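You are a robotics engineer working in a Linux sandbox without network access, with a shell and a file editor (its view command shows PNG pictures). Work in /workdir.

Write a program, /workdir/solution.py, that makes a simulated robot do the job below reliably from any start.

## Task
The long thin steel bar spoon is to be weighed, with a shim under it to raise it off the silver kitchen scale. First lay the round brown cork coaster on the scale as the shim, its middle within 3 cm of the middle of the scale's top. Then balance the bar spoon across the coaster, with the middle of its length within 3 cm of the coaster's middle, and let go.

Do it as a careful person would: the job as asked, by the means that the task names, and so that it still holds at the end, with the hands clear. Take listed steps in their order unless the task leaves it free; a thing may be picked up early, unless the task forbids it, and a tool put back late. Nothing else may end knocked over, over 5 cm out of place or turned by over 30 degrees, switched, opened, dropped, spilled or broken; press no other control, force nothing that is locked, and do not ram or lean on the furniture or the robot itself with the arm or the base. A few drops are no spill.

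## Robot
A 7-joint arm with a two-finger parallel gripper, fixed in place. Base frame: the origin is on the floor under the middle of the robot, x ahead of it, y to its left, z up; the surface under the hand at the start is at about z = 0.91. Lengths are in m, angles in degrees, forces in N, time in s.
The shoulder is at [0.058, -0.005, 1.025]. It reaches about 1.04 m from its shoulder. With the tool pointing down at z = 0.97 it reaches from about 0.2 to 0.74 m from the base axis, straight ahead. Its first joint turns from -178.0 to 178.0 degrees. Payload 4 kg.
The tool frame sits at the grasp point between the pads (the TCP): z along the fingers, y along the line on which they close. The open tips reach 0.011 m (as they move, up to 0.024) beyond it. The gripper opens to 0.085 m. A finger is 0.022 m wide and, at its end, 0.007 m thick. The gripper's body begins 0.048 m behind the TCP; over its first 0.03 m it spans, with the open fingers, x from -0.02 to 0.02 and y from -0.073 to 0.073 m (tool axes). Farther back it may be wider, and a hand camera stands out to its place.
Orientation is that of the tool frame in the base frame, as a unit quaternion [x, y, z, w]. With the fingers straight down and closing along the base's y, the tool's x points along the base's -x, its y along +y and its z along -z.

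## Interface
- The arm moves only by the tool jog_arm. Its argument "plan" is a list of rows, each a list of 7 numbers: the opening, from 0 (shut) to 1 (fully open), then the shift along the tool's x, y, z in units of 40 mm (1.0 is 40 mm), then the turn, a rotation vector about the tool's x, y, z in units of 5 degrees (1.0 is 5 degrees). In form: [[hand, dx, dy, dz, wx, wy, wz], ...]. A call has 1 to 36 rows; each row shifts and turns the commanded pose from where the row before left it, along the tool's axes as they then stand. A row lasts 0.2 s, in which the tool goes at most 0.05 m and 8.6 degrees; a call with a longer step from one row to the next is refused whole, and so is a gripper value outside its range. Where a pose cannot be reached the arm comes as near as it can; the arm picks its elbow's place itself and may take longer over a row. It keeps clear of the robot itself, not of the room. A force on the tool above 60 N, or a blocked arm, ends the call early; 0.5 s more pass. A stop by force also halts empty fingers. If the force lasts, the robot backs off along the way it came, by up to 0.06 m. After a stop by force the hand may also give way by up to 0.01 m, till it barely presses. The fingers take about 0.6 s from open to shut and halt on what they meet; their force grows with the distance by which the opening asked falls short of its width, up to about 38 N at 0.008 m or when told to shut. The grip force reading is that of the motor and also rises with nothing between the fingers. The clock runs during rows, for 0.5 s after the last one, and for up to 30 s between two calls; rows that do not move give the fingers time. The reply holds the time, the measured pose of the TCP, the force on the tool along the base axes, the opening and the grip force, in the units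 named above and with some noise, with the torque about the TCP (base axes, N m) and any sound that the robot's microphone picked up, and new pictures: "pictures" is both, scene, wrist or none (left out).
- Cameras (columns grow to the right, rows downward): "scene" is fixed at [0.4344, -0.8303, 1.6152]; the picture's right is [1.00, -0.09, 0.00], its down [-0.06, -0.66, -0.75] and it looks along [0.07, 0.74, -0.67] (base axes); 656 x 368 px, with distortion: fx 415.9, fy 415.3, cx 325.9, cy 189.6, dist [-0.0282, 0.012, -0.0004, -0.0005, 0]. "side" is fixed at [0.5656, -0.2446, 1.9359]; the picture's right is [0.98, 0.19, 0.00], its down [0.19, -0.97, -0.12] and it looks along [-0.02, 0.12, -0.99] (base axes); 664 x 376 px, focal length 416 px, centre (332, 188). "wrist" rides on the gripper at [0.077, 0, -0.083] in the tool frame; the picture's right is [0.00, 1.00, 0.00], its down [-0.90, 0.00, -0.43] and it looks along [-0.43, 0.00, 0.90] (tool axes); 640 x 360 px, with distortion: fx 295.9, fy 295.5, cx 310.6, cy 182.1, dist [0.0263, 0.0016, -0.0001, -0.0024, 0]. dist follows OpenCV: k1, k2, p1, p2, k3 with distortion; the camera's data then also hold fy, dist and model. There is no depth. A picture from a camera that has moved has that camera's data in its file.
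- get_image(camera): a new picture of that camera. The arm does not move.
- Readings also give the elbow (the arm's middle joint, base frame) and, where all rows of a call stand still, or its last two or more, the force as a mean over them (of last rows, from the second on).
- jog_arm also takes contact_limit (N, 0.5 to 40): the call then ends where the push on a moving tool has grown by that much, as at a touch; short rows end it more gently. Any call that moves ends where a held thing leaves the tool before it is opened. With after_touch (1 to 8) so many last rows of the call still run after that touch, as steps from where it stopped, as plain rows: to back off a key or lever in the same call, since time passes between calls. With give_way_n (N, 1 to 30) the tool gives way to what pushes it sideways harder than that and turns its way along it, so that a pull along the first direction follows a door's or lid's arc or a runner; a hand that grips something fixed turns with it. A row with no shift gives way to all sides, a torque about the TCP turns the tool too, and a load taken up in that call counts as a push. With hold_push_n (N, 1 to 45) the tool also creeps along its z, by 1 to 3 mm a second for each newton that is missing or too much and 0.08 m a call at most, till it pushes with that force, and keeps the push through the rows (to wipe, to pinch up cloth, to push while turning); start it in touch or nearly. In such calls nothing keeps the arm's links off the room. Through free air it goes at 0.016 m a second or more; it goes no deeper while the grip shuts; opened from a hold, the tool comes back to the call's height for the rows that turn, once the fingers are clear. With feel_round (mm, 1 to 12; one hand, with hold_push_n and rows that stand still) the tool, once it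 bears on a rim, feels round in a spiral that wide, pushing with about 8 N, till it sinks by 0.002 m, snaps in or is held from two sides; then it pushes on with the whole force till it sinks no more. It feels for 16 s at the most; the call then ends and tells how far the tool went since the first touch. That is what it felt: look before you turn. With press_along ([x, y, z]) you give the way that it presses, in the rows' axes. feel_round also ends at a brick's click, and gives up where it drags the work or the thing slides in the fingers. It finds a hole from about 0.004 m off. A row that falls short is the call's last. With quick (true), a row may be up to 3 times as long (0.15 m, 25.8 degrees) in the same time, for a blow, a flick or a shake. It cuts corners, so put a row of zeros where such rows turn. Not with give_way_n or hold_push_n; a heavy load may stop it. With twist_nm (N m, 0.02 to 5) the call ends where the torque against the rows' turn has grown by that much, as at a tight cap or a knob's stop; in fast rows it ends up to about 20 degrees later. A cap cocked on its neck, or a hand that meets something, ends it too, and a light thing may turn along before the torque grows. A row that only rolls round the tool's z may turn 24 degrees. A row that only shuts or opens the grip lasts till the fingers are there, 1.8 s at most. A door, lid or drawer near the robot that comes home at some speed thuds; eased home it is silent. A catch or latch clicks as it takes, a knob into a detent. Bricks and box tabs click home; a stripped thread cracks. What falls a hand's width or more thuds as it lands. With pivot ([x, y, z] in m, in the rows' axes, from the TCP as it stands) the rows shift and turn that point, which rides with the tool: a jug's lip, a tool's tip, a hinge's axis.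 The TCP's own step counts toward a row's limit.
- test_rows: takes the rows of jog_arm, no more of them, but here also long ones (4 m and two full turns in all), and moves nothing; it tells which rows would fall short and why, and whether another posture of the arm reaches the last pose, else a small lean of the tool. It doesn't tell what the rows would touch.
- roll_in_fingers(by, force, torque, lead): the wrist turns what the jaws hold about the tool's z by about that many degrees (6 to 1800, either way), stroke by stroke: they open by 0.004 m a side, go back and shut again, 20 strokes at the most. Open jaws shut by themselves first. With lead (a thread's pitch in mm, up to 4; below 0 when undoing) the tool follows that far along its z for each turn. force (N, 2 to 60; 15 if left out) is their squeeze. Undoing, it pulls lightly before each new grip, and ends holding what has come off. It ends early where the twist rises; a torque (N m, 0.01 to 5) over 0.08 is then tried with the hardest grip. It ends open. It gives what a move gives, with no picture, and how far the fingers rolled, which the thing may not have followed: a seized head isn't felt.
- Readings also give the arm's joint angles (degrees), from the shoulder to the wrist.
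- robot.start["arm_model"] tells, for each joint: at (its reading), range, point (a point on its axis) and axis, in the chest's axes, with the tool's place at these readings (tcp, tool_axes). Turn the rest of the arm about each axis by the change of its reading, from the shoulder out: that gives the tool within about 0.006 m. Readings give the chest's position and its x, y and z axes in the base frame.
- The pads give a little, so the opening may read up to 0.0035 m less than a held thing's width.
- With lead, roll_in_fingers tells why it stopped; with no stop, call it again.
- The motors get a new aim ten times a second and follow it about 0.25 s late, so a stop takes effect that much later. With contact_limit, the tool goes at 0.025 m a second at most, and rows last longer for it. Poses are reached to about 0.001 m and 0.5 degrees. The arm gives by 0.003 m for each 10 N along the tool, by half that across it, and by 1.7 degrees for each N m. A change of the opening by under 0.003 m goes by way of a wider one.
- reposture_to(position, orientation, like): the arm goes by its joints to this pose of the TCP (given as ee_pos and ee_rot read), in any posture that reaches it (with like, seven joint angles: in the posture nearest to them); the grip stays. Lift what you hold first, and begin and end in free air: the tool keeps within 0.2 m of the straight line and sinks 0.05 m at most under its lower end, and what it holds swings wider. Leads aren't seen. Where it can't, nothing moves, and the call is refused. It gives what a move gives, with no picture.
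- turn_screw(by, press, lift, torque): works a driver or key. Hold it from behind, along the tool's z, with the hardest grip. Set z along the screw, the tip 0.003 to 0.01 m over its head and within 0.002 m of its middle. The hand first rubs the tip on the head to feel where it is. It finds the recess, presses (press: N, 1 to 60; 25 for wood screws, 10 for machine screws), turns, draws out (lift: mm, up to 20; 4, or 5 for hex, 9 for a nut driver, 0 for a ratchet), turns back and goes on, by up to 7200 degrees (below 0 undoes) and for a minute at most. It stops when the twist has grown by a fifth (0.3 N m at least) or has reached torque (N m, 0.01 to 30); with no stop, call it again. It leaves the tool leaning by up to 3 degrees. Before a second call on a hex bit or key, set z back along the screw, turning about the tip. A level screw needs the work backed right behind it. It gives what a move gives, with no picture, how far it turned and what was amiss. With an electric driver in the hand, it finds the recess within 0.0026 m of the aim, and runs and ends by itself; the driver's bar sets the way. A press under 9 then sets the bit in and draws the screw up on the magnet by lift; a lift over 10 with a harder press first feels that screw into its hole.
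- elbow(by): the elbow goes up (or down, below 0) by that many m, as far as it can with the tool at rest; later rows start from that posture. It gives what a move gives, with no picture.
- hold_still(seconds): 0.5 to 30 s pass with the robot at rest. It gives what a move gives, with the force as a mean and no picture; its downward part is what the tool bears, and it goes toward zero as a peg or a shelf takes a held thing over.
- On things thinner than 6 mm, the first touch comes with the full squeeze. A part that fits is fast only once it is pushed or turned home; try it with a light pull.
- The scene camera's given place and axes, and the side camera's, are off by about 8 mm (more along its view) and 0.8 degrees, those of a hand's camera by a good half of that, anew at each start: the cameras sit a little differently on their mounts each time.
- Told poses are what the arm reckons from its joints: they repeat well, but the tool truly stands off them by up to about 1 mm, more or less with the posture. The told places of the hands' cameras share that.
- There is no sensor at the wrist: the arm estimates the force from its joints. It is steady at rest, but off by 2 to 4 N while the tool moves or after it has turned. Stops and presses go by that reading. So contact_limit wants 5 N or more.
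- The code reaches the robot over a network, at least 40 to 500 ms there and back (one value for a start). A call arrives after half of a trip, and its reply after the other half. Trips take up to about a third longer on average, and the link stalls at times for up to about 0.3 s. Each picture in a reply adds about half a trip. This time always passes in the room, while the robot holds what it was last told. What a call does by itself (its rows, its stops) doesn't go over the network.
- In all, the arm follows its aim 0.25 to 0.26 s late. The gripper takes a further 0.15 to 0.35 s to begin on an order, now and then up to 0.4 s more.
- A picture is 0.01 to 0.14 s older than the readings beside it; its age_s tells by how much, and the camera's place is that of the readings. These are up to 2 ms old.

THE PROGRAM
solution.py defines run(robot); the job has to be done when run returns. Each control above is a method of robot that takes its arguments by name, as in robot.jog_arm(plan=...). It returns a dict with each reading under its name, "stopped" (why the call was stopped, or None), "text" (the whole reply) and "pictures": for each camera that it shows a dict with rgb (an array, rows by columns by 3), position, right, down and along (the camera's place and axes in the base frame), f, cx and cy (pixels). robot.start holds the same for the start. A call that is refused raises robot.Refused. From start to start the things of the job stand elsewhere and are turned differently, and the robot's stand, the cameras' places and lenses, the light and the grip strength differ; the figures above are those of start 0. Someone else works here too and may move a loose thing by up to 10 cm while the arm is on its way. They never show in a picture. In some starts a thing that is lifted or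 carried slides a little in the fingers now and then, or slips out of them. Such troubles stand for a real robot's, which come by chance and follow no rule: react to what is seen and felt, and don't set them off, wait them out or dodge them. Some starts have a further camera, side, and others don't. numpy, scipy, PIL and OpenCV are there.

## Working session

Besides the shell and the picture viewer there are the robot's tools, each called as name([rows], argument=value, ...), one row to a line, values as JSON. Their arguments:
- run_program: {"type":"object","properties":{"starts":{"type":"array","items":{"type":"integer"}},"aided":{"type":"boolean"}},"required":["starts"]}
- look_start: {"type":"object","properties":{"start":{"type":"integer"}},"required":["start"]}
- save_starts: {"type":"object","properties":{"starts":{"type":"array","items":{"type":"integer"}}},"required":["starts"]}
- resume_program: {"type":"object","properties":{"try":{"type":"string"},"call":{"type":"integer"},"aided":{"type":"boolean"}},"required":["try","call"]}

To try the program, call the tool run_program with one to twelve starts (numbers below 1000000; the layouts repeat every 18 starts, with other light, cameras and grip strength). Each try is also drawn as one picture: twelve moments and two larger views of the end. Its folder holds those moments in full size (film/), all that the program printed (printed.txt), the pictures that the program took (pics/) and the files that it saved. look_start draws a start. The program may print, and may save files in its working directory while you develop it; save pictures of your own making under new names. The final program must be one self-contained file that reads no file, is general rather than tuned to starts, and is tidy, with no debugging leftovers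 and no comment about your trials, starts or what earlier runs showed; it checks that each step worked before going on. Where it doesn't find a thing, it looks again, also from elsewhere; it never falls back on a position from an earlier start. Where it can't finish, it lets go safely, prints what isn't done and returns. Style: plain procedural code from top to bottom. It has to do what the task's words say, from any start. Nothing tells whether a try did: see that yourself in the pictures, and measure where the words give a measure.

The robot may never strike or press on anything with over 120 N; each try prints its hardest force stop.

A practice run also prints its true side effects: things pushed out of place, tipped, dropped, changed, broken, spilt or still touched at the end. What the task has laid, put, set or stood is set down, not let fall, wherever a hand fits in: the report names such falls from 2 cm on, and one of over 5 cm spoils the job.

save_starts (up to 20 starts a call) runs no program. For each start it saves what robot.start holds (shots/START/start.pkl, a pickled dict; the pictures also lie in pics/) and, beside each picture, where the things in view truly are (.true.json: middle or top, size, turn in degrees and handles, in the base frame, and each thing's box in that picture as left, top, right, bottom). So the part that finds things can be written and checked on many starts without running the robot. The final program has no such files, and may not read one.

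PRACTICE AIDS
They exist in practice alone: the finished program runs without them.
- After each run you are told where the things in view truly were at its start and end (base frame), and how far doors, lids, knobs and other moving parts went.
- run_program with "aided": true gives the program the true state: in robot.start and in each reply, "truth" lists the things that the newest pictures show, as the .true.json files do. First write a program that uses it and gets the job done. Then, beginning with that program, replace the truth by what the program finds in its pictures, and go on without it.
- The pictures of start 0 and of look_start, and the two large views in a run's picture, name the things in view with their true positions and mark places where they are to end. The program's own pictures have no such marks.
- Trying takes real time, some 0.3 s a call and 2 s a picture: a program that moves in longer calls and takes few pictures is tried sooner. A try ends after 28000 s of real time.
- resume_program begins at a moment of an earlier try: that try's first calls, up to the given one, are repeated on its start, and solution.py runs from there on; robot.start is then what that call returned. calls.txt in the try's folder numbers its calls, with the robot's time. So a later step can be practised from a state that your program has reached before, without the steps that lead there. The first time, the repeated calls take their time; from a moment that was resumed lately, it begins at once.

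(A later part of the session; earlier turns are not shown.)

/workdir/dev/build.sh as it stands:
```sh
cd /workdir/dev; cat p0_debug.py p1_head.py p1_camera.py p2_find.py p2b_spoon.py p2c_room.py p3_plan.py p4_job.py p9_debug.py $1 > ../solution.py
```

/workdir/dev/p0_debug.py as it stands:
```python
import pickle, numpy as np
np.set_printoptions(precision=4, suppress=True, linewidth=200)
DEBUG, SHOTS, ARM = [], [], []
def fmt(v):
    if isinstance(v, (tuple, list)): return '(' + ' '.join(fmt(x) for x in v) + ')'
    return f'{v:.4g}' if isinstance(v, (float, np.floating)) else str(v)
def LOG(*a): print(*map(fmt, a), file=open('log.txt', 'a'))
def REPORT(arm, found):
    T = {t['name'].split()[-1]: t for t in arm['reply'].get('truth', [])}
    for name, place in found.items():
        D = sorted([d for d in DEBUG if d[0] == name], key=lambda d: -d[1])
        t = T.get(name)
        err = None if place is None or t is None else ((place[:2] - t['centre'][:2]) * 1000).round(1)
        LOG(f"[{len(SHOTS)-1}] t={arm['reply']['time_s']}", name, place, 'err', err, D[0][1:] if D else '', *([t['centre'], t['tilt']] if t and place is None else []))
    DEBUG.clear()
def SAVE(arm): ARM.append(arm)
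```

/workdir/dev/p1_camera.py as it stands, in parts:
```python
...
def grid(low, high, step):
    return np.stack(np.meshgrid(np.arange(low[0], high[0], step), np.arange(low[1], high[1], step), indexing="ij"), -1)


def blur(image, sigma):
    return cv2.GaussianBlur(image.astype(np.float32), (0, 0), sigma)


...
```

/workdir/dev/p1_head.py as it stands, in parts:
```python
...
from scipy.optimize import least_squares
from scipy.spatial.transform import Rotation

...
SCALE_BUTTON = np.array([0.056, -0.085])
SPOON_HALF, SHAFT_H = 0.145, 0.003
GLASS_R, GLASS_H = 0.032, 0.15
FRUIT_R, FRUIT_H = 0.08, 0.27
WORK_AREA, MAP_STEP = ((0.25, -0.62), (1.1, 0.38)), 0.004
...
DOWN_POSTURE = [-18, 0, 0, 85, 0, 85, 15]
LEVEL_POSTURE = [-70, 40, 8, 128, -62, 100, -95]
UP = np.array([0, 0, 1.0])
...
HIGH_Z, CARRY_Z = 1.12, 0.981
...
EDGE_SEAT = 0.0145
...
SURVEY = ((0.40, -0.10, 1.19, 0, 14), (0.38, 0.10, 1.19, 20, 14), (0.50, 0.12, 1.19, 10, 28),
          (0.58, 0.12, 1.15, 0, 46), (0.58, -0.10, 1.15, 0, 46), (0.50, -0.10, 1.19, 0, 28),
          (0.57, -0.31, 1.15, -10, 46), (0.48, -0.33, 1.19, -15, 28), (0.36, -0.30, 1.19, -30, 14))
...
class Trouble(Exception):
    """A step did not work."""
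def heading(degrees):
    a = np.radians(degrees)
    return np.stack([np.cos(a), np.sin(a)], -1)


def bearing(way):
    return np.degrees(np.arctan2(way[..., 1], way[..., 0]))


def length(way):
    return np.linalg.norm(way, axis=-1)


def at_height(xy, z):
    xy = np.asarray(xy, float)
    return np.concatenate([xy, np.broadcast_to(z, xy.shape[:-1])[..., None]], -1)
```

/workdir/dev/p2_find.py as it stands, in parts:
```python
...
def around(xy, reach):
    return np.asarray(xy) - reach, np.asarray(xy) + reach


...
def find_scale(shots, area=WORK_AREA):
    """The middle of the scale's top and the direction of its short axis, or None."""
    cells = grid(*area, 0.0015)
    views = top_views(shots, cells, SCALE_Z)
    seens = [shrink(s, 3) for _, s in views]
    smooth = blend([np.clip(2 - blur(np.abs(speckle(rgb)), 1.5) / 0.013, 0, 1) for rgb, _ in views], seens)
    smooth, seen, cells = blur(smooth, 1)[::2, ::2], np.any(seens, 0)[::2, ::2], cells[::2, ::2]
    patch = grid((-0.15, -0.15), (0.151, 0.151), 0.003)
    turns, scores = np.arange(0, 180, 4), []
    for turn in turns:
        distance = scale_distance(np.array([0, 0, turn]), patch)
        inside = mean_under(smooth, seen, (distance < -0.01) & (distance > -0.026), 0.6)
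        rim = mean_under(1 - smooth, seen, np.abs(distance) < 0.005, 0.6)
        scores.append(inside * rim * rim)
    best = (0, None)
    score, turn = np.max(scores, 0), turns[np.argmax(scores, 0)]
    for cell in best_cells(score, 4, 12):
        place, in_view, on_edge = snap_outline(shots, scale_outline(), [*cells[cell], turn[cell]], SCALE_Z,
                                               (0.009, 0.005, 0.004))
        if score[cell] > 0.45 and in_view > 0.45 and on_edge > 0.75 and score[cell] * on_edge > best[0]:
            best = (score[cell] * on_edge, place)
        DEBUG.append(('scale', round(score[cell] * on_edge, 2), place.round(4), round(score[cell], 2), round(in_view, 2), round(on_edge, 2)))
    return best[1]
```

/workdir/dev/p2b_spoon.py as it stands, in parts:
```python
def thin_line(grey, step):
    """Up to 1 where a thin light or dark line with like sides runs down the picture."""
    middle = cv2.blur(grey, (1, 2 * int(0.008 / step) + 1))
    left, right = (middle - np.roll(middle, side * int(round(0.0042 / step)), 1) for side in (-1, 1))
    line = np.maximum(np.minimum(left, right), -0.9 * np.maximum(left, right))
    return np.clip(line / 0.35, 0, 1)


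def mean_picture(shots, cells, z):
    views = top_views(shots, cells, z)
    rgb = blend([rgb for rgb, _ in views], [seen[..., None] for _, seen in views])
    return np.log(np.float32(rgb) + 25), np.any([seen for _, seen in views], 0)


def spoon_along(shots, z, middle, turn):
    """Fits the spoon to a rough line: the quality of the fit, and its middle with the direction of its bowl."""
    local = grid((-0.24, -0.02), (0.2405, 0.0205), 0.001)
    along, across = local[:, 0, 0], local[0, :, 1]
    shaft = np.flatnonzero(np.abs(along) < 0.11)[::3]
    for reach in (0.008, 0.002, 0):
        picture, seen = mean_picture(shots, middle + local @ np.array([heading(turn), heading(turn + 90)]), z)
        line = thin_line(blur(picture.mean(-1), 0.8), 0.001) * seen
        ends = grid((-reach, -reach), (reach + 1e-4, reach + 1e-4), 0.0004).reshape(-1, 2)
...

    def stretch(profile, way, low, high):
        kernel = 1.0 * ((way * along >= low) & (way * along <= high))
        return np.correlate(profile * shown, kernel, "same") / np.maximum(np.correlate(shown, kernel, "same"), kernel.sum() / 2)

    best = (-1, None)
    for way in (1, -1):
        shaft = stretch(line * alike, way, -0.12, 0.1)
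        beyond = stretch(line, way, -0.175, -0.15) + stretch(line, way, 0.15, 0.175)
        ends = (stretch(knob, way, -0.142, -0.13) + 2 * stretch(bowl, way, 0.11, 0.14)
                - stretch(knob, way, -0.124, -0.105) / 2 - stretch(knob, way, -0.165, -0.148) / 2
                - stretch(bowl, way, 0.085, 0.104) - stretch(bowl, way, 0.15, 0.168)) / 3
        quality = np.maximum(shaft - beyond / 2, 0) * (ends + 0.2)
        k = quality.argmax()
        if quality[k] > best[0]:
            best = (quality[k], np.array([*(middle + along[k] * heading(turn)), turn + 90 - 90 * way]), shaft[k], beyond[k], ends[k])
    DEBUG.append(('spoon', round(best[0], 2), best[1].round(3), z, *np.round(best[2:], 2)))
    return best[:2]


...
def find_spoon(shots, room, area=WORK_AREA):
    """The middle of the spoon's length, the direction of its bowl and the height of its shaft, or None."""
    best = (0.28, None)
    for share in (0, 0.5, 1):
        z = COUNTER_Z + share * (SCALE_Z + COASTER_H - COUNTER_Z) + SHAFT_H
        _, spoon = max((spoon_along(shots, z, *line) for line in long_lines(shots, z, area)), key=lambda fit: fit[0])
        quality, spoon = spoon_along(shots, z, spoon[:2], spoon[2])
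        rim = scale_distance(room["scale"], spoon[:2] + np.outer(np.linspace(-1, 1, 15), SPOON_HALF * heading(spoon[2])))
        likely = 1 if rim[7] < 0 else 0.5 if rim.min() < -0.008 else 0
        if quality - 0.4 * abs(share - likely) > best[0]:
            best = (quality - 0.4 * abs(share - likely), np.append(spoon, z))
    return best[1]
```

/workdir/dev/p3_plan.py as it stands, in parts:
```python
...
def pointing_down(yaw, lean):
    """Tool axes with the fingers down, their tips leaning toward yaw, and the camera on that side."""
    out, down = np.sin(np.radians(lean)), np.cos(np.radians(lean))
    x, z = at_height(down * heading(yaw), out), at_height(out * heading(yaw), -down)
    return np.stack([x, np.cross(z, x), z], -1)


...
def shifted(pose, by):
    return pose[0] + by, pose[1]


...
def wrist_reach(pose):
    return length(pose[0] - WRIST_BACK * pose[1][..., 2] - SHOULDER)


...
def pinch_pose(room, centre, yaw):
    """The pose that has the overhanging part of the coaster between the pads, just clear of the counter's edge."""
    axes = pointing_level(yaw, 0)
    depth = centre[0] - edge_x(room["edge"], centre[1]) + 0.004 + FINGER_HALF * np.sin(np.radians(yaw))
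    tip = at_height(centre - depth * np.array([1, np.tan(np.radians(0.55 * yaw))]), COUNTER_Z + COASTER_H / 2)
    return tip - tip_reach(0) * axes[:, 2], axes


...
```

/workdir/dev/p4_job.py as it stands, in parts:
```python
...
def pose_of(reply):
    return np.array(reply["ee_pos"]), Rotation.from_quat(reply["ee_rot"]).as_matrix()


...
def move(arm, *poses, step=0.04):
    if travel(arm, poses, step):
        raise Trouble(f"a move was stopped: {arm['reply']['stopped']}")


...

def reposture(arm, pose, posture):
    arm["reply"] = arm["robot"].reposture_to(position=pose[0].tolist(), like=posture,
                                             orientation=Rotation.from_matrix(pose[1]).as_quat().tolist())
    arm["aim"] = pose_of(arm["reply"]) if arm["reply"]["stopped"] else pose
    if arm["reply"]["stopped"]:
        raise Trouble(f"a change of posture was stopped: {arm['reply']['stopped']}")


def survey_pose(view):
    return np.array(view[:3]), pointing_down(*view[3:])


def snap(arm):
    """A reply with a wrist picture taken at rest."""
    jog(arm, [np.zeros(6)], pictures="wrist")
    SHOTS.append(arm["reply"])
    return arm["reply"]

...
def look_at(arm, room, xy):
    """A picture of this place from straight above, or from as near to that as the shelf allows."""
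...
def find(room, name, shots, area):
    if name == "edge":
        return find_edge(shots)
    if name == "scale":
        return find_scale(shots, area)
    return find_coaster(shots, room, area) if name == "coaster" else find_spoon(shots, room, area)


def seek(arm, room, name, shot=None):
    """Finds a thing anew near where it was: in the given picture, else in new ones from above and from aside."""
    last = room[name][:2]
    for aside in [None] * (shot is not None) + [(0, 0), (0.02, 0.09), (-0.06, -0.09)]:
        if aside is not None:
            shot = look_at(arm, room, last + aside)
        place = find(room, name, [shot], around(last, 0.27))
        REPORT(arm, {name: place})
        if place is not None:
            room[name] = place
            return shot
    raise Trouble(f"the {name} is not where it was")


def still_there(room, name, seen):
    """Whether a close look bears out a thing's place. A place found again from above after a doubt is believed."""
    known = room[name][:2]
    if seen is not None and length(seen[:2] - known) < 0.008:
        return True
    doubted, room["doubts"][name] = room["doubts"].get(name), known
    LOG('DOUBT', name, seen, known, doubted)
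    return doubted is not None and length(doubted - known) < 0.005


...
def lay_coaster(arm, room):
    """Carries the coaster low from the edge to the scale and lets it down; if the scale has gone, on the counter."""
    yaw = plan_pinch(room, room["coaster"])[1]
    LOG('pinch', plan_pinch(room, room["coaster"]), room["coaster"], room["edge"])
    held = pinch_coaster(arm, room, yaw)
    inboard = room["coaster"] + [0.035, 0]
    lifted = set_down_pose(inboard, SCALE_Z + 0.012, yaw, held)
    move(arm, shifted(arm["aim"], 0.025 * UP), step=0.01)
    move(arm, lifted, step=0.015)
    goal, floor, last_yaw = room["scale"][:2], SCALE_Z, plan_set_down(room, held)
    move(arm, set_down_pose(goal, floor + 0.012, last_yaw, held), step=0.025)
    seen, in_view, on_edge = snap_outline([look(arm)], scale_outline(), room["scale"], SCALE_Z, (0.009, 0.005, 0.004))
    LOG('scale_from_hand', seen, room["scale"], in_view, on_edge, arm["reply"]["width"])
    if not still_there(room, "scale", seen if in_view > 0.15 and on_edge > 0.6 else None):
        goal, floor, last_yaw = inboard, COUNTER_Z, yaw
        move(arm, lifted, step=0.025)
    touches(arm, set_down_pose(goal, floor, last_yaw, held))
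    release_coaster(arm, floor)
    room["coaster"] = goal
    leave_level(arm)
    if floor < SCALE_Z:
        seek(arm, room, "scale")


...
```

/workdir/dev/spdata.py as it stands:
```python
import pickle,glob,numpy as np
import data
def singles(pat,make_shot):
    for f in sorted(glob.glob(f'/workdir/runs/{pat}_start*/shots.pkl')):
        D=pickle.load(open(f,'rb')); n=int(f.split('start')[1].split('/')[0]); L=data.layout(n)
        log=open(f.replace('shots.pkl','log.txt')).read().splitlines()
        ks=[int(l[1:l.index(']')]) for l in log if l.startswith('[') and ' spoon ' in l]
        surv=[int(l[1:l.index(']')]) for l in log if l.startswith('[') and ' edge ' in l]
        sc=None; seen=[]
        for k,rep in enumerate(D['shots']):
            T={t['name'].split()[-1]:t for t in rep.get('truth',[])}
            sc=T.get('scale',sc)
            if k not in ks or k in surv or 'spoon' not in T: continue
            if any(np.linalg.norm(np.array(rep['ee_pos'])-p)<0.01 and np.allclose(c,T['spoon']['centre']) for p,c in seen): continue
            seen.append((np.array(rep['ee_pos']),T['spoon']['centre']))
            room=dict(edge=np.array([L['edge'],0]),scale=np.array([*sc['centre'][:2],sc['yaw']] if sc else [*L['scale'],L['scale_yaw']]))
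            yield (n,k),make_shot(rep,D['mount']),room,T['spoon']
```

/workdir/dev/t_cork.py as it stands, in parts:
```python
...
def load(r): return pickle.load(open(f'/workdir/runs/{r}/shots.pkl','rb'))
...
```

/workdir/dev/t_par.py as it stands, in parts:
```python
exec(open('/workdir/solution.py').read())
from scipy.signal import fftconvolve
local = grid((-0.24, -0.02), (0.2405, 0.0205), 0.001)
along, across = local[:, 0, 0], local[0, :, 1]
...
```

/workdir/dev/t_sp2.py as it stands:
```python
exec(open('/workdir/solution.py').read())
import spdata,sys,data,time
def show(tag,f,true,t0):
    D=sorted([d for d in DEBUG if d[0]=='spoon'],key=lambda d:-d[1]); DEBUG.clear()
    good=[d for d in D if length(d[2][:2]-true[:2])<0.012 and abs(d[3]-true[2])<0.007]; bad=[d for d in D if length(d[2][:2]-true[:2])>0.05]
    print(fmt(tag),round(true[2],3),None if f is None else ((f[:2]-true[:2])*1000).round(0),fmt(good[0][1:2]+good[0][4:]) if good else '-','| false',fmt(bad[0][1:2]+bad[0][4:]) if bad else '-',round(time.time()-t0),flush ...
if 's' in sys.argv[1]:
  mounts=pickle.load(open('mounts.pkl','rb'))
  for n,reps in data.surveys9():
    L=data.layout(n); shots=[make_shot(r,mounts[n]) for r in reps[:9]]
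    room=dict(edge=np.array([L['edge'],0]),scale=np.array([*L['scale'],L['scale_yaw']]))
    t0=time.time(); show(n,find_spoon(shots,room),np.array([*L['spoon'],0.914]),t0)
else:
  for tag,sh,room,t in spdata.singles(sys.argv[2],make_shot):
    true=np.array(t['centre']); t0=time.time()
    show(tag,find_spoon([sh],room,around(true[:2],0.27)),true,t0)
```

```bash
cd /workdir/dev && python - <<'E'
s=open('p2b_spoon.py').read()
a=s.index('def spoon_along'); b=s.index("    def stretch")
s=s[:a]+'''def spoon_ends(local):
    """The outlines of the bowl and the knob on a grid about the spoon's middle, as doubled angles of their normals."""
    outline = 0
    for middle, half_axes in SPOON_ENDS:
        scaled = (local - [middle, 0]) / half_axes
        weight = np.exp(-((length(scaled) - 1) * half_axes[1] / 0.0013) ** 2)
        weight *= (np.abs(local[..., 1]) > 0.004) | (np.abs(local[..., 0]) > abs(middle))
        outline += weight * np.exp(2j * np.radians(bearing(scaled / half_axes)))
    return outline


def spoon_along(shots, z, middle, turn):
    """Fits the spoon to a rough line: the quality of the fit, and its middle with the direction of its bowl."""
    local = grid((-0.24, -0.016), (0.2405, 0.0165), 0.001)
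    along, across = local[:, 0, 0], local[0, :, 1]
    rows = np.flatnonzero(np.abs(along) < 0.11)[::3]
    for reach in (0.008, 0.002, 0):
        picture, seen = mean_picture(shots, middle + local @ np.array([heading(turn), heading(turn + 90)]), z)
        line = thin_line(blur(picture.mean(-1), 0.8), 0.001) * seen
        shifts = grid((-reach, -reach), (reach + 1e-4, reach + 1e-4), 0.0004).reshape(-1, 2)
        columns = (shifts.mean(1, keepdims=True) + np.diff(shifts) * along[rows] / 0.22 - across[0]) / 0.001
        near, far = shifts[ndimage.map_coordinates(blur(line, 1), [rows + 0 * columns, columns], order=1).sum(1).argmax()]
        middle, turn = middle + (near + far) / 2 * heading(turn + 90), turn + np.degrees((far - near) / 0.22)
    sides = picture[:, 1:6].mean(1) - picture[:, -6:-1].mean(1)
    alike = np.clip(1.15 - length(ndimage.uniform_filter1d(sides, 15, axis=0)), 0, 1)
    line, shown = line[:, np.abs(across) < 0.0015].max(1), seen[:, len(across) // 2]
    slopes = np.gradient(blur(picture, 1), axis=(0, 1))
    edges = ((slopes[0] + 1j * slopes[1]) ** 2).mean(-1)
    edges *= seen / (np.abs(edges) + 0.0025)

'''+s[b:]
a=s.index("        ends = (stretch(knob"); b=s.index("        k = quality.argmax()")
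s=s[:a]+'''        outline = spoon_ends(local * [way, 1]) if way > 0 else spoon_ends(local)[::-1].conj()
        agree, count = (fftconvolve(image, kernel[::-1], "same", axes=0).real.sum(1)
                        for image, kernel in ((edges, outline.conj()), (1.0 * seen, np.abs(outline))))
        ends = agree / np.maximum(count, 0.85 * np.abs(outline).sum())
        quality = np.maximum(shaft - 0.4 * beyond, 0) * ends
'''+s[b:]
s=s.replace("outline = spoon_ends(local * [way, 1]) if way > 0 else spoon_ends(local)[::-1].conj()","outline = spoon_ends(local, way)")
s=s.replace('''def spoon_ends(local):''','def spoon_ends(local, way):').replace("(local - [middle, 0]) / half_axes","(local - [way * middle, 0]) / half_axes")
s=s.replace("best = (0.28, None)","best = (0.15, None)")
s=s.replace('''        if quality - 0.4 * abs(share - likely) > best[0]:
            best = (quality - 0.4 * abs(share - likely), np.append(spoon, z))''','''        quality *= 1 - 0.9 * abs(share - likely)
        if quality > best[0]:
            best = (quality, np.append(spoon, z))''')
open('p2b_spoon.py','w').write(s)
s=open('p1_head.py').read()
s=s.replace("SPOON_HALF, SHAFT_H = 0.145, 0.003\n","SPOON_HALF, SHAFT_H = 0.145, 0.003\nSPOON_ENDS = ((0.1255, (0.02, 0.0124)), (-0.1365, (0.0085, 0.008)))\n")
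s=s.replace("from scipy.spatial","from scipy.signal import fftconvolve\nfrom scipy.spatial")
open('p1_head.py','w').write(s)
E
sh build.sh; export OMP_NUM_THREADS=1; (python t_sp2.py s > /tmp/a.txt 2>&1 &  python t_sp2.py r '01[67]' > /tmp/b.txt 2>&1; wait); cut -d'(' -f1,2 /tmp/a.txt | awk '{printf "%s; ", $0}' | sed 's/0.914 //g; s/| false//g'; echo; awk -F'false' '{print substr($2,3,4)}' /tmp/a.txt | sort -r | head -3; cat /tmp/b.txt
```

```text
36 [1. 1.] (0.44 0.94 0.17 0.5)  ; 37 [-1.  2.] (0.59 0.93 0.16 0.68)  ; 38 [ 0. -1.] (0.6 0.92 0.08 0.67)  ; 39 [-1.  2.] (0.58 0.95 0.14 0.65)  ; 40 [1. 1.] (0.5 0.94 0.37 0.63)  ; 41 [-0.  3.] (0.51 0.89 0.05 0.59)  ; 42 [-1. -2.] (0.53 0.89 0.19 0.65)  ; 43 [1. 1.] (0.51 0.92 0.08 0.57)  ; 44 [ 1. -0.] (0.49 0.96 0.23 0.57)  ; 45 [-1. -1.] (0.54 0.93 0.21 0.64)  ; 46 [-0.  1.] (0.46 0.85 0.12 0.57)  ; 47 [-1.  2.] (0.61 0.95 0.09 0.67)  ; 48 [-1.  0.] (0.55 0.9 0.19 0.66)  ; 49 [-1.  1.] (0.48 0.92 0.21 0.58)  ; 50 [-1.  1.] (0.57 0.92 0.04 0.63)  ; 51 [-0.  2.] (0.39 0.93 0.21 0.47)  ; 52 [1. 1.] (0.58 0.95 0.16 0.66)  ; 53 [-0.  1.] (0.6 0.93 0.1 0.67)  ; 54 [-3. -1.] (0.3 0.94 0.25 0.35)  ; 61 [-1.  0.] (0.56 0.93 0.08 0.62)  ; 63 [-2. -0.] (0.55 0.93 0.15 0.63)  ; 68 [-2.  0.] (0.56 0.93 0.08 0.62)  ; 69 [1. 0.] (0.43 0.94 0.2 0.49)  ; 71 [-2.  1.] (0.54 0.92 0.19 0.64)  ; 
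0.11
0.11
0.1 
(1 14) 0.914 [-1. -1.] (0.48 0.88 0.2 0.6) | false (0.03 0.19 0 0.16) 2
(1 17) 0.936 [-2.  2.] (0.31 0.71 0.01 0.45) | false (0.03 0.18 0.07 0.19) 2
(9 16) 0.914 [-1. -1.] (0.49 0.91 0.18 0.59) | false (0.03 0.29 0.28 0.14) 2
(9 19) 0.936 [-1. -1.] (0.33 0.7 0.26 0.55) | false (0.05 0.31 0 0.16) 2
(72 24) 0.914 [-0.  3.] (0.45 0.9 0.3 0.59) | false (0.07 0.39 0.11 0.19) 2
(72 27) 0.936 [-1.  2.] (0.33 0.79 0 0.41) | false (0.06 0.34 0.05 0.17) 2
(72 29) 0.936 [-1.  1.] (0.22 0.67 0.3 0.4) | false (0.05 0.31 0.02 0.15) 2
(74 16) 0.914 [1. 0.] (0.5 0.89 0.23 0.63) | false (0.05 0.39 0.03 0.12) 2
(74 19) 0.936 [0. 1.] (0.3 0.75 0.26 0.47) | false (0.05 0.34 0.05 0.14) 2
(75 14) 0.914 [-1.  0.] (0.49 0.87 0.2 0.62) | false (0.03 0.27 0.06 0.1) 2
(75 17) 0.936 [-0. -0.] (0.22 0.63 0.15 0.39) | false (0.02 0.12 0 0.14) 2
(75 19) 0.936 None (0.1 0.61 0.1 0.17) | false (0.04 0.2 0 0.19) 2
(75 20) 0.936 [2. 1.] (0.3 0.75 0.05 0.41) | false (0 0.01 0 0.08) 2
(76 17) 0.914 [1. 0.] (0.28 0.7 0.34 0.49) | false (0.1 0.6 0 0.16) 2
(76 18) 0.914 [1. 0.] (0.32 0.7 0.32 0.57) | false (0.09 0.36 0 0.25) 2
(76 19) 0.914 [1. 1.] (0.19 0.94 0.01 0.2) | false (0.07 0.3 0.09 0.27) 2
(76 22) 0.936 [ 3. -2.] (0.23 0.65 0.11 0.38) | false (0.02 0.18 0.03 0.1) 2
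(76 24) 0.936 None (0.14 0.46 0.12 0.34) | false (0.06 0.22 0 0.28) 2
(76 25) 0.936 [ 3. -1.] (0.26 0.66 0.26 0.46) | false (0.03 0.25 0.16 0.15) 2
(77 17) 0.914 [-0. -1.] (0.44 0.84 0.16 0.57) | false (0.06 0.18 0 0.31) 2
(77 20) 0.936 [0. 2.] (0.35 0.72 0.23 0.55) | false (0.03 0.26 0.16 0.15) 2
(78 16) 0.914 [0. 0.] (0.49 0.9 0.29 0.63) | false (0.04 0.28 0.06 0.14) 3
(78 19) 0.936 [-1. -1.] (0.26 0.7 0.12 0.4) | false (0.06 0.33 0.08 0.21) 3
(79 18) 0.914 [ 0. -1.] (0.32 0.93 0.34 0.4) | false (0.03 0.21 0.09 0.15) 2
(79 21) 0.936 [-0. -1.] (0.29 0.76 0.19 0.43) | false (0.06 0.54 0.14 0.11) 2
(80 16) 0.914 [0. 0.] (0.49 0.87 0.21 0.62) | false (0.08 0.65 0.04 0.13) 2
(80 19) 0.936 [-1.  0.] (0.26 0.7 0.42 0.49) | false (0.02 0.11 0.01 0.19) 2
(80 21) 0.936 [-0.  0.] (0.29 0.74 0.22 0.45) | false (0.02 0.17 0.09 0.12) 2
(82 23) 0.914 [ 2. -1.] (0.46 0.83 0.21 0.62) | false (0.05 0.33 0.01 0.14) 3
(82 26) 0.936 [-0. -3.] (0.34 0.67 0.18 0.56) | false (0.05 0.27 0 0.18) 3
```

```bash
cd /workdir/dev && python - <<'E'
import pickle,numpy as np,glob
np.set_printoptions(precision=3,suppress=True,linewidth=200)
for f in sorted(glob.glob('/workdir/runs/017_start*/shots.pkl')):
    D=pickle.load(open(f,'rb'))['shots']
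    if '72' in f: print([k for k in D[0].keys()])
    for k,r in enumerate(D):
        from scipy.spatial.transform import Rotation
        z=Rotation.from_quat(r['ee_rot']).as_matrix()[2,2]
        key=[x for x in r if 'joint' in x][0]
        if z>-0.65 and k>8 and r['ee_pos'][2]<1.05: print(f[18:25],k-1,np.array(D[k-1]['ee_pos']),np.array(D[k-1][key]).round(),'->',np.array(r[key]).round())
        if '72' in f and k==11: print('REFUSED',np.array(r['ee_pos']),np.array(r[key]).round())
E
sed -n 30,36p ../runs/017_start72/calls.txt | cut -c1-200
```

```text
['stopped', 'text', 'time_s', 'ee_pos', 'ee_rot', 'ft_force', 'mean force', 'ft_torque', 'width', 'gripper_force', 'joint angles', 'elbow', "joints allow a turn about the tool's z of", 'chest position', 'chest axes', 'truth', 'pictures']
REFUSED [ 0.358 -0.061  1.12 ] [-12. -19.   5. 113.  -6.  62.  19.]
start72 21 [ 0.357 -0.06   1.12 ] [ 10. -21.  18. 113.   3.  62.   7.] -> [ -52.   31.   15.  101.  -76.   63. -148.]
start74 13 [ 0.358 -0.059  1.12 ] [ -1. -20.  11. 113.  -2.  62.  13.] -> [ -53.   32.   13.   97.  -68.   72. -145.]
start75 11 [ 0.407 -0.04   1.119] [ -6. -13.   3. 109.  -4.  59.  11.] -> [ -58.   31.   -2.  100.  -73.   51. -152.]
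start76 12 [ 0.36 -0.19  1.12] [-21.  -9.  22. 106. -15.  65.  48.] -> [ -74.   31.   -6.  100.  -65.   58. -150.]
start77 14 [ 0.409 -0.13   1.12 ] [-17.  -8.  12. 106. -12.  61.  32.] -> [ -60.   33.   -1.   97.  -66.   61. -150.]
start78 13 [ 0.308 -0.17   1.121] [-27. -16.  20. 111. -14.  68.  50.] -> [ -72.   33.   -1.   96.  -60.   70. -146.]
start79 15 [ 0.359 -0.16   1.119] [-14. -13.  22. 109. -11.  63.  40.] -> [ -73.   31.    2.  100.  -60.   72. -142.]
start80 13 [ 0.359 -0.09   1.12 ] [ -9. -18.  12. 112.  -6.  62.  23.] -> [ -49.   31.    9.  100.  -77.   55. -152.]
start82 13 [ 0.516 -0.28   1.12 ] [-26.  16.  20.  80. -25.  68.  51.] -> [ -60.   31.    0.  100.  -65.   65. -146.]
start82 20 [ 0.517 -0.278  1.121] [-35.  16.   8.  80. -20.  67.  47.] -> [ -53.   30.   11.  100.  -68.   69. -144.]
30 77.0 s jog_arm
31 77.9 s jog_arm
32 80.6 s reposture_to
33 81.6 s jog_arm
34 82.4 s jog_arm
35 84.3 s jog_arm
36 85.2 s jog_arm
```

```bash
cd /workdir/dev && cat > x_repo.py <<'E'
def run(robot):
    arm = {"robot": robot, "reply": robot.start, "aim": pose_of(robot.start), "opening": 1.0}
    rng=np.random.default_rng(1); n=0
    for trial in range(60):
        e=rng.choice([0.33,0.38,0.43]); y=rng.uniform(-0.25,0.1); room={"edge":np.array([e,0])}
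        c=np.array([e+EDGE_SEAT,y]); yaw=int(rng.choice([30,40,40,50]))
        p=pinch_pose(room,c,yaw)
        if not 0.28<wrist_reach(p)<0.5: continue
        n+=1
        reposture(arm,survey_pose(SURVEY[0]),DOWN_POSTURE)
        def at(xy): return (np.array([max(xy[0]-0.035,0.3),xy[1],HIGH_Z]),pointing_down(0,25))
        move(arm,at([rng.uniform(0.45,0.6),rng.uniform(-0.35,0.1)]),at(c if trial%2 else [rng.uniform(0.45,0.6),rng.uniform(-0.38,-0.27)]))
        q=arm["reply"]["joint angles"]
        ready=shifted(p,-0.06*p[1][:,2]); res=[]
        for h in (0.17,0.22,0.27):
            try: reposture(arm,shifted(ready,h*UP),LEVEL_POSTURE); res.append(h); break
            except robot.Refused as r: res.append('no')
        q2=arm["reply"]["joint angles"]
        try: reposture(arm,(at_height([0.42,np.clip(y,-0.3,-0.1)],1.19),pointing_down(0,14)),DOWN_POSTURE)
        except robot.Refused as r: res.append('back refused')
        if res!=[0.17]: print(e,round(y,2),yaw,np.round(q),res,np.round(q2))
    print(n)
E
sh build.sh x_repo.py
```

```text
(no output)
```

run_program(starts=[72], aided=true)

```text
start 72: the program ran to its end; ended at 787 s after 150 calls; force stops 0; side effects: none; picture: runs/018_start72/film.png
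truly, at the start (base frame, m): coaster middle [0.481, -0.051, 0.913], turned -88.0 degrees; kitchen scale middle [0.555, -0.36, 0.919], turned 101.0 degrees; bar spoon middle [0.73, 0.097, 0.914], turned 0.0 degrees; tall glass middle [0.77, -0.003, 0.985], turned -90.0 degrees; kitchen scale tare button middle [0.628, -0.289, 0.929], slid to -0.0 (shut 0.0, open 0.002); top back bar drawer middle [0.625, -0.193, 0.787], slid to 0.0 (shut 0.0, open 0.475)
truly, at the end (base frame, m): coaster middle [0.481, -0.051, 0.913], turned -88.0 degrees; kitchen scale middle [0.555, -0.36, 0.919], turned 101.0 degrees; bar spoon middle [0.73, 0.097, 0.914], turned 0.0 degrees; kitchen scale tare button middle [0.628, -0.289, 0.929], slid to -0.0 (shut 0.0, open 0.002)
truly, parts that move: kitchen scale tare button slides from 0 (shut) to 2 (open) mm: -0 at the start, -0 to -0 on the way, -0 at the end; top back bar drawer slides from 0 (shut) to 475 (open) mm: 0 at the start, 0 to 0 on the way, 0 at the end
0.38 -0.1 40 [-18. -17.   8. 112. -10.  63.  29.] ['no', 0.22] [ -92.   28.   -4.  120.  -55.  108. -117.]
0.43 -0.2 40 [-26.  -2.  16. 100. -18.  64.  48.] ['no', 0.22] [ -99.   40.  -25.   99.  -58.  100. -135.]
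37
```

```bash
cd /workdir/dev && python - <<'E'
s=open('p4_job.py').read()
a=s.index('def reposture'); b=s.index('def survey_pose')
s=s[:a]+'''def reposture(arm, pose, posture):
    """Goes by the joints to the pose, or to one higher up if the arm finds no way there."""
    for rise in (0, 0.05, 0.1):
        goal = shifted(pose, rise * UP)
        try:
            arm["reply"] = arm["robot"].reposture_to(position=goal[0].tolist(), like=posture,
                                                     orientation=Rotation.from_matrix(goal[1]).as_quat().tolist())
        except arm["robot"].Refused:
            continue
        arm["aim"] = pose_of(arm["reply"]) if arm["reply"]["stopped"] else goal
        if not arm["reply"]["stopped"]:
            return
        break
    raise Trouble("a change of posture did not work")


'''+s[b:]
a=s.index('def seek'); b=s.index('def still_there')
s=s[:a]+'''def seek(arm, room, name, shot=None):
    """Finds a thing anew near where it was: in the given picture, else with new ones from above and from aside."""
    last, shots = room[name][:2], []
    for aside in [None] * (shot is not None) + [(0, 0), (-0.05, 0.07), (0.04, -0.08)]:
        shots.append(shot if aside is None else look_at(arm, room, last + aside))
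        place = find(room, name, shots, around(last, 0.27))
        REPORT(arm, {name: place})
        if place is not None:
            room[name] = place
            return shots[-1]
    raise Trouble(f"the {name} is not where it was")


'''+s[b:]
s=s.replace("in_view > 0.15 and on_edge > 0.6","in_view > 0.08 and on_edge > 0.6")
open('p4_job.py','w').write(s)
s=open('p2_find.py').read()
s=s.replace("in_view > 0.45 and on_edge > 0.75","in_view > 0.8 and on_edge > 0.75")
open('p2_find.py','w').write(s)
E
sh build.sh
cat > brief.py <<'E'
import sys,glob,re
# prints only the unusual lines of the logs of a batch
for f in sorted(glob.glob(f'/workdir/runs/{sys.argv[1]}_start*/log.txt'),key=lambda f:int(re.search(r'start(\d+)',f).group(1))):
    L=open(f).read().splitlines(); out=[]; prev=''
    for l in L:
        m=re.search(r'err \[\s*(\S+)\s+(\S+)\s*\]',l)
        if l.startswith('['):
            if ' None err' in l or (m and max(abs(float(m.group(1))),abs(float(m.group(2))))>4): out.append(l[:135])
        elif l.startswith('stopped'):
            if 'as was asked' not in l: out.append(l[:230])
            elif not (prev.startswith('grasp') or prev.startswith('[') or prev.startswith('carry')): out.append('touch '+l[-45:]+' after '+prev[:20])
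        elif l.startswith(('TROUBLE','DOUBT','short','FAULT')): out.append(l[:200])
        prev=l
    print('==',f.split('/')[3],' '.join(l.split()[0][0] for l in L if l.startswith(('slide','pinch','grasp'))))
    for o in out[:int(sys.argv[2]) if len(sys.argv)>2 else 12]: print('  ',o)
E
```

```text
(no output)
```

run_program(starts=[83,84,85,86,87,88,89,91,99], aided=true)

```text
start 83: the program ran to its end; ended at 488 s after 208 calls; force stops 0; side effects: none; picture: runs/019_start83/film.png
truly, at the start (base frame, m): coaster middle [0.484, -0.058, 0.913], turned -18.0 degrees; kitchen scale middle [0.476, -0.342, 0.919], turned 49.0 degrees; bar spoon middle [0.602, 0.096, 0.914], turned 0.0 degrees; tall glass middle [0.679, -0.09, 0.985], turned -90.0 degrees
truly, at the end (base frame, m): coaster middle [0.477, -0.341, 0.931], turned -34.0 degrees; kitchen scale middle [0.476, -0.342, 0.919], turned 49.0 degrees; bar spoon middle [0.479, -0.344, 0.936], turned 26.0 degrees; kitchen scale tare button middle [0.577, -0.357, 0.929], slid to -0.0 (shut 0.0, open 0.002); pineapple middle [0.85, -0.33, 1.045], turned -90.0 degrees; tall glass middle [0.679, -0.09, 0.985], turned -90.0 degrees; top back bar drawer middle [0.625, -0.193, 0.787], slid to 0.0 (shut 0.0, open 0.475)
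truly, parts that move: kitchen scale tare button slides from 0 (shut) to 2 (open) mm: -0 at the start, -0 to -0 on the way, -0 at the end; tap spout turns from 0 (shut) to 60 (open) degrees: 0 at the start, 0 to 0 on the way, 0 at the end; top back bar drawer slides from 0 (shut) to 475 (open) mm: 0 at the start, 0 to 0 on the way, 0 at the end; second back bar drawer slides from 0 (shut) to 475 (open) mm: 0 at the start, 0 to 0 on the way, 0 at the end; tap lever turns from 0 (shut) to 40 (open) degrees: 0 at the start, 0 to 0 on the way, 0 at the end
A step did not work: the spoon is not where it was
A step did not work: the spoon is not where it was
A step did not work: the spoon is not where it was
A step did not work: the spoon is not where it was
A step did not work: the spoon is not where it was
Done: the coaster lies on the middle of the scale, with the spoon balanced across it.

start 84: the program ran to its end; ended at 152 s after 66 calls; force stops 0; side effects: none; picture: runs/019_start84/film.png
truly, at the start (base frame, m): coaster middle [0.382, -0.032, 0.913], turned 59.0 degrees; kitchen scale middle [0.535, -0.292, 0.919], turned 136.0 degrees; bar spoon middle [0.52, 0.152, 0.914], turned 0.0 degrees; kitchen scale tare button middle [0.555, -0.192, 0.929], slid to -0.0 (shut 0.0, open 0.002)
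truly, at the end (base frame, m): coaster middle [0.536, -0.292, 0.931], turned 46.0 degrees; kitchen scale middle [0.535, -0.292, 0.919], turned 136.0 degrees; bar spoon middle [0.537, -0.292, 0.936], turned -19.0 degrees; kitchen scale tare button middle [0.555, -0.192, 0.929], slid to -0.0 (shut 0.0, open 0.002); pineapple middle [0.8, -0.28, 1.045], turned -90.0 degrees; tall glass middle [0.686, -0.04, 0.985], turned -90.0 degrees
truly, parts that move: kitchen scale tare button slides from 0 (shut) to 2 (open) mm: -0 at the start, -0 to -0 on the way, -0 at the end; top back bar drawer slides from 0 (shut) to 475 (open) mm: 0 at the start, 0 to 0 on the way, 0 at the end; tap spout turns from 0 (shut) to 60 (open) degrees: 0 at the start, 0 to 0 on the way, 0 at the end
Done: the coaster lies on the middle of the scale, with the spoon balanced across it.

start 85: the program ran to its end; ended at 511 s after 217 calls; force stops 0; side effects: none; picture: runs/019_start85/film.png
truly, at the start (base frame, m): coaster middle [0.557, -0.042, 0.913], turned -68.0 degrees; kitchen scale middle [0.481, -0.306, 0.919], turned 27.0 degrees; bar spoon middle [0.564, 0.117, 0.914], turned 0.0 degrees; kitchen scale tare button middle [0.569, -0.358, 0.929], slid to -0.0 (shut 0.0, open 0.002)
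truly, at the end (base frame, m): coaster middle [0.478, -0.307, 0.931], turned -82.0 degrees; kitchen scale middle [0.481, -0.306, 0.919], turned 27.0 degrees; bar spoon middle [0.477, -0.307, 0.936], turned 6.0 degrees; kitchen scale tare button middle [0.569, -0.358, 0.929], slid to -0.0 (shut 0.0, open 0.002); pineapple middle [0.85, -0.33, 1.045], turned -90.0 degrees
truly, parts that move: kitchen scale tare button slides from 0 (shut) to 2 (open) mm: -0 at the start, -0 to -0 on the way, -0 at the end; tap spout turns from 0 (shut) to 60 (open) degrees: 0 at the start, 0 to 0 on the way, 0 at the end; tap lever turns from 0 (shut) to 40 (open) degrees: 0 at the start, 0 to 0 on the way, 0 at the end; top back bar drawer slides from 0 (shut) to 475 (open) mm: 0 at the start, 0 to 0 on the way, 0 at the end
A step did not work: the spoon is not where it was
A step did not work: the spoon is not where it was
A step did not work: the spoon is not where it was
A step did not work: the spoon is not where it was
A step did not work: the spoon is not where it was
A step did not work: the spoon is not where it was
Not done: the spoon is not seen balanced across the coaster.

start 86: the program ran to its end; ended at 166 s after 67 calls; force stops 0; side effects: none; picture: runs/019_start86/film.png
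truly, at the start (base frame, m): coaster middle [0.763, -0.122, 0.913], turned 159.0 degrees; kitchen scale middle [0.424, -0.423, 0.919], turned 103.0 degrees; bar spoon middle [0.648, 0.043, 0.914], turned 0.0 degrees; kitchen scale tare button middle [0.495, -0.35, 0.929], slid to -0.0 (shut 0.0, open 0.002)
truly, at the end (base frame, m): coaster middle [0.426, -0.422, 0.931], turned 127.0 degrees; kitchen scale middle [0.424, -0.423, 0.919], turned 103.0 degrees; bar spoon middle [0.426, -0.422, 0.936], turned -56.0 degrees; kitchen scale tare button middle [0.495, -0.35, 0.929], slid to -0.0 (shut 0.0, open 0.002); tall glass middle [0.72, -0.265, 0.985], turned -90.0 degrees; top back bar drawer middle [0.575, -0.243, 0.787], slid to 0.0 (shut 0.0, open 0.475); pineapple middle [0.8, -0.38, 1.045], turned -90.0 degrees
truly, parts that move: kitchen scale tare button slides from 0 (shut) to 2 (open) mm: -0 at the start, -0 to -0 on the way, -0 at the end; tap spout turns from 0 (shut) to 60 (open) degrees: 0 at the start, 0 to 0 on the way, 0 at the end; tap lever turns from 0 (shut) to 40 (open) degrees: 0 at the start, 0 to 0 on the way, 0 at the end; top back bar drawer slides from 0 (shut) to 475 (open) mm: 0 at the start, 0 to 0 on the way, 0 at the end; second back bar drawer slides from 0 (shut) to 475 (open) mm: 0 at the start, 0 to 0 on the way, 0 at the end
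Done: the coaster lies on the middle of the scale, with the spoon balanced across it.

start 87: the program ran to its end; ended at 187 s after 78 calls; force stops 0; side effects: none; picture: runs/019_start87/film.png
truly, at the start (base frame, m): coaster middle [0.497, 0.094, 0.913], turned 98.0 degrees; kitchen scale middle [0.632, -0.119, 0.919], turned 114.0 degrees; bar spoon middle [0.684, 0.186, 0.914], turned 0.0 degrees
truly, at the end (base frame, m): coaster middle [0.635, -0.119, 0.931], turned 97.0 degrees; kitchen scale middle [0.632, -0.119, 0.919], turned 114.0 degrees; bar spoon middle [0.634, -0.12, 0.936], turned -45.0 degrees; kitchen scale tare button middle [0.687, -0.033, 0.929], slid to -0.0 (shut 0.0, open 0.002); tall glass middle [0.82, 0.0, 0.985], turned -90.0 degrees; pineapple middle [0.9, -0.28, 1.045], turned -90.0 degrees
truly, parts that move: kitchen scale tare button slides from 0 (shut) to 2 (open) mm: -0 at the start, -0 to -0 on the way, -0 at the end; tap spout turns from 0 (shut) to 60 (open) degrees: 0 at the start, 0 to 0 on the way, 0 at the end; tap lever turns from 0 (shut) to 40 (open) degrees: 0 at the start, 0 to 0 on the way, 0 at the end
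Done: the coaster lies on the middle of the scale, with the spoon balanced across it.

start 88: the program ran to its end; ended at 176 s after 70 calls; force stops 0; side effects: none; picture: runs/019_start88/film.png
truly, at the start (base frame, m): coaster middle [0.479, -0.037, 0.913], turned 29.0 degrees; kitchen scale middle [0.479, -0.256, 0.919], turned 16.0 degrees; bar spoon middle [0.481, 0.107, 0.914], turned 0.0 degrees; kitchen scale tare button middle [0.556, -0.323, 0.929], slid to -0.0 (shut 0.0, open 0.002); tall glass middle [0.72, -0.051, 0.985], turned -90.0 degrees; top back bar drawer middle [0.575, -0.193, 0.787], slid to 0.0 (shut 0.0, open 0.475)
truly, at the end (base frame, m): coaster middle [0.48, -0.257, 0.931], turned 23.0 degrees; kitchen scale middle [0.479, -0.256, 0.919], turned 16.0 degrees; bar spoon middle [0.481, -0.258, 0.936], turned 0.0 degrees; kitchen scale tare button middle [0.556, -0.323, 0.929], slid to -0.0 (shut 0.0, open 0.002); top back bar drawer middle [0.575, -0.193, 0.787], slid to 0.0 (shut 0.0, open 0.475); tall glass middle [0.72, -0.051, 0.985], turned -90.0 degrees; pineapple middle [0.8, -0.33, 1.045], turned -90.0 degrees
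truly, parts that move: kitchen scale tare button slides from 0 (shut) to 2 (open) mm: -0 at the start, -0 to -0 on the way, -0 at the end; top back bar drawer slides from 0 (shut) to 475 (open) mm: 0 at the start, 0 to 0 on the way, 0 at the end; tap spout turns from 0 (shut) to 60 (open) degrees: 0 at the start, 0 to 0 on the way, 0 at the end; tap lever turns from 0 (shut) to 40 (open) degrees: 0 at the start, 0 to 0 on the way, 0 at the end; second back bar drawer slides from 0 (shut) to 475 (open) mm: 0 at the start, 0 to 0 on the way, 0 at the end
Done: the coaster lies on the middle of the scale, with the spoon balanced across it.

start 89: the program ran to its end; ended at 228 s after 80 calls; force stops 0; side effects: none; picture: runs/019_start89/film.png
truly, at the start (base frame, m): coaster middle [0.754, -0.176, 0.913], turned -138.0 degrees; kitchen scale middle [0.52, -0.326, 0.919], turned -15.0 degrees; bar spoon middle [0.743, 0.088, 0.914], turned 0.0 degrees
truly, at the end (base frame, m): coaster middle [0.519, -0.325, 0.931], turned -146.0 degrees; kitchen scale middle [0.52, -0.326, 0.919], turned -15.0 degrees; bar spoon middle [0.52, -0.324, 0.936], turned -1.0 degrees; kitchen scale tare button middle [0.551, -0.423, 0.929], slid to -0.0 (shut 0.0, open 0.002); top back bar drawer middle [0.675, -0.193, 0.787], slid to 0.0 (shut 0.0, open 0.475); pineapple middle [0.9, -0.33, 1.045], turned -90.0 degrees
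truly, parts that move: kitchen scale tare button slides from 0 (shut) to 2 (open) mm: -0 at the start, -0 to -0 on the way, -0 at the end; tap spout turns from 0 (shut) to 60 (open) degrees: 0 at the start, 0 to 0 on the way, 0 at the end; top back bar drawer slides from 0 (shut) to 475 (open) mm: 0 at the start, 0 to 0 on the way, 0 at the end; second back bar drawer slides from 0 (shut) to 475 (open) mm: 0 at the start, 0 to 0 on the way, 0 at the end; third back bar drawer slides from 0 (shut) to 475 (open) mm: 0 at the start, 0 to 0 on the way, 0 at the end; tap lever turns from 0 (shut) to 40 (open) degrees: 0 at the start, 0 to 0 on the way, 0 at the end
Done: the coaster lies on the middle of the scale, with the spoon balanced across it.

start 91: the program ran to its end; ended at 193 s after 75 calls; force stops 0; side effects: none; picture: runs/019_start91/film.png
truly, at the start (base frame, m): coaster middle [0.506, -0.03, 0.913], turned 177.0 degrees; kitchen scale middle [0.657, -0.305, 0.919], turned -86.0 degrees; bar spoon middle [0.734, 0.074, 0.914], turned 0.0 degrees; kitchen scale tare button middle [0.575, -0.366, 0.929], slid to -0.0 (shut 0.0, open 0.002)
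truly, at the end (base frame, m): coaster middle [0.658, -0.304, 0.931], turned 148.0 degrees; kitchen scale middle [0.657, -0.305, 0.919], turned -86.0 degrees; bar spoon middle [0.659, -0.306, 0.936], turned -60.0 degrees; kitchen scale tare button middle [0.575, -0.366, 0.929], slid to -0.0 (shut 0.0, open 0.002); pineapple middle [0.9, -0.28, 1.045], turned -90.0 degrees; tall glass middle [0.767, -0.04, 0.985], turned -90.0 degrees
truly, parts that move: kitchen scale tare button slides from 0 (shut) to 2 (open) mm: -0 at the start, -0 to -0 on the way, -0 at the end; top back bar drawer slides from 0 (shut) to 475 (open) mm: 0 at the start, 0 to 0 on the way, 0 at the end; tap lever turns from 0 (shut) to 40 (open) degrees: 0 at the start, 0 to 0 on the way, 0 at the end
Done: the coaster lies on the middle of the scale, with the spoon balanced across it.

start 99: the program ran to its end; ended at 185 s after 76 calls; force stops 0; side effects: none; picture: runs/019_start99/film.png
truly, at the start (base frame, m): coaster middle [0.85, 0.068, 0.913], turned -180.0 degrees; kitchen scale middle [0.55, -0.374, 0.919], turned -46.0 degrees; bar spoon middle [0.715, -0.033, 0.914], turned 0.0 degrees; kitchen scale tare button middle [0.527, -0.473, 0.929], slid to -0.0 (shut 0.0, open 0.002)
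truly, at the end (base frame, m): coaster middle [0.551, -0.373, 0.931], turned 145.0 degrees; kitchen scale middle [0.55, -0.374, 0.919], turned -46.0 degrees; bar spoon middle [0.552, -0.375, 0.936], turned -26.0 degrees; kitchen scale tare button middle [0.527, -0.473, 0.929], slid to -0.0 (shut 0.0, open 0.002); pineapple middle [0.85, -0.33, 1.045], turned -90.0 degrees; top back bar drawer middle [0.625, -0.192, 0.787], slid to 0.0 (shut 0.0, open 0.475); tall glass middle [0.81, -0.09, 0.985], turned -90.0 degrees
truly, parts that move: kitchen scale tare button slides from 0 (shut) to 2 (open) mm: -0 at the start, -0 to -0 on the way, -0 at the end; tap spout turns from 0 (shut) to 60 (open) degrees: 0 at the start, 0 to 0 on the way, 0 at the end; top back bar drawer slides from 0 (shut) to 475 (open) mm: 0 at the start, 0 to 0 on the way, 0 at the end; tap lever turns from 0 (shut) to 40 (open) degrees: 0 at the start, 0 to 0 on the way, 0 at the end; second back bar drawer slides from 0 (shut) to 475 (open) mm: 0 at the start, 0 to 0 on the way, 0 at the end
Done: the coaster lies on the middle of the scale, with the spoon balanced across it.
```

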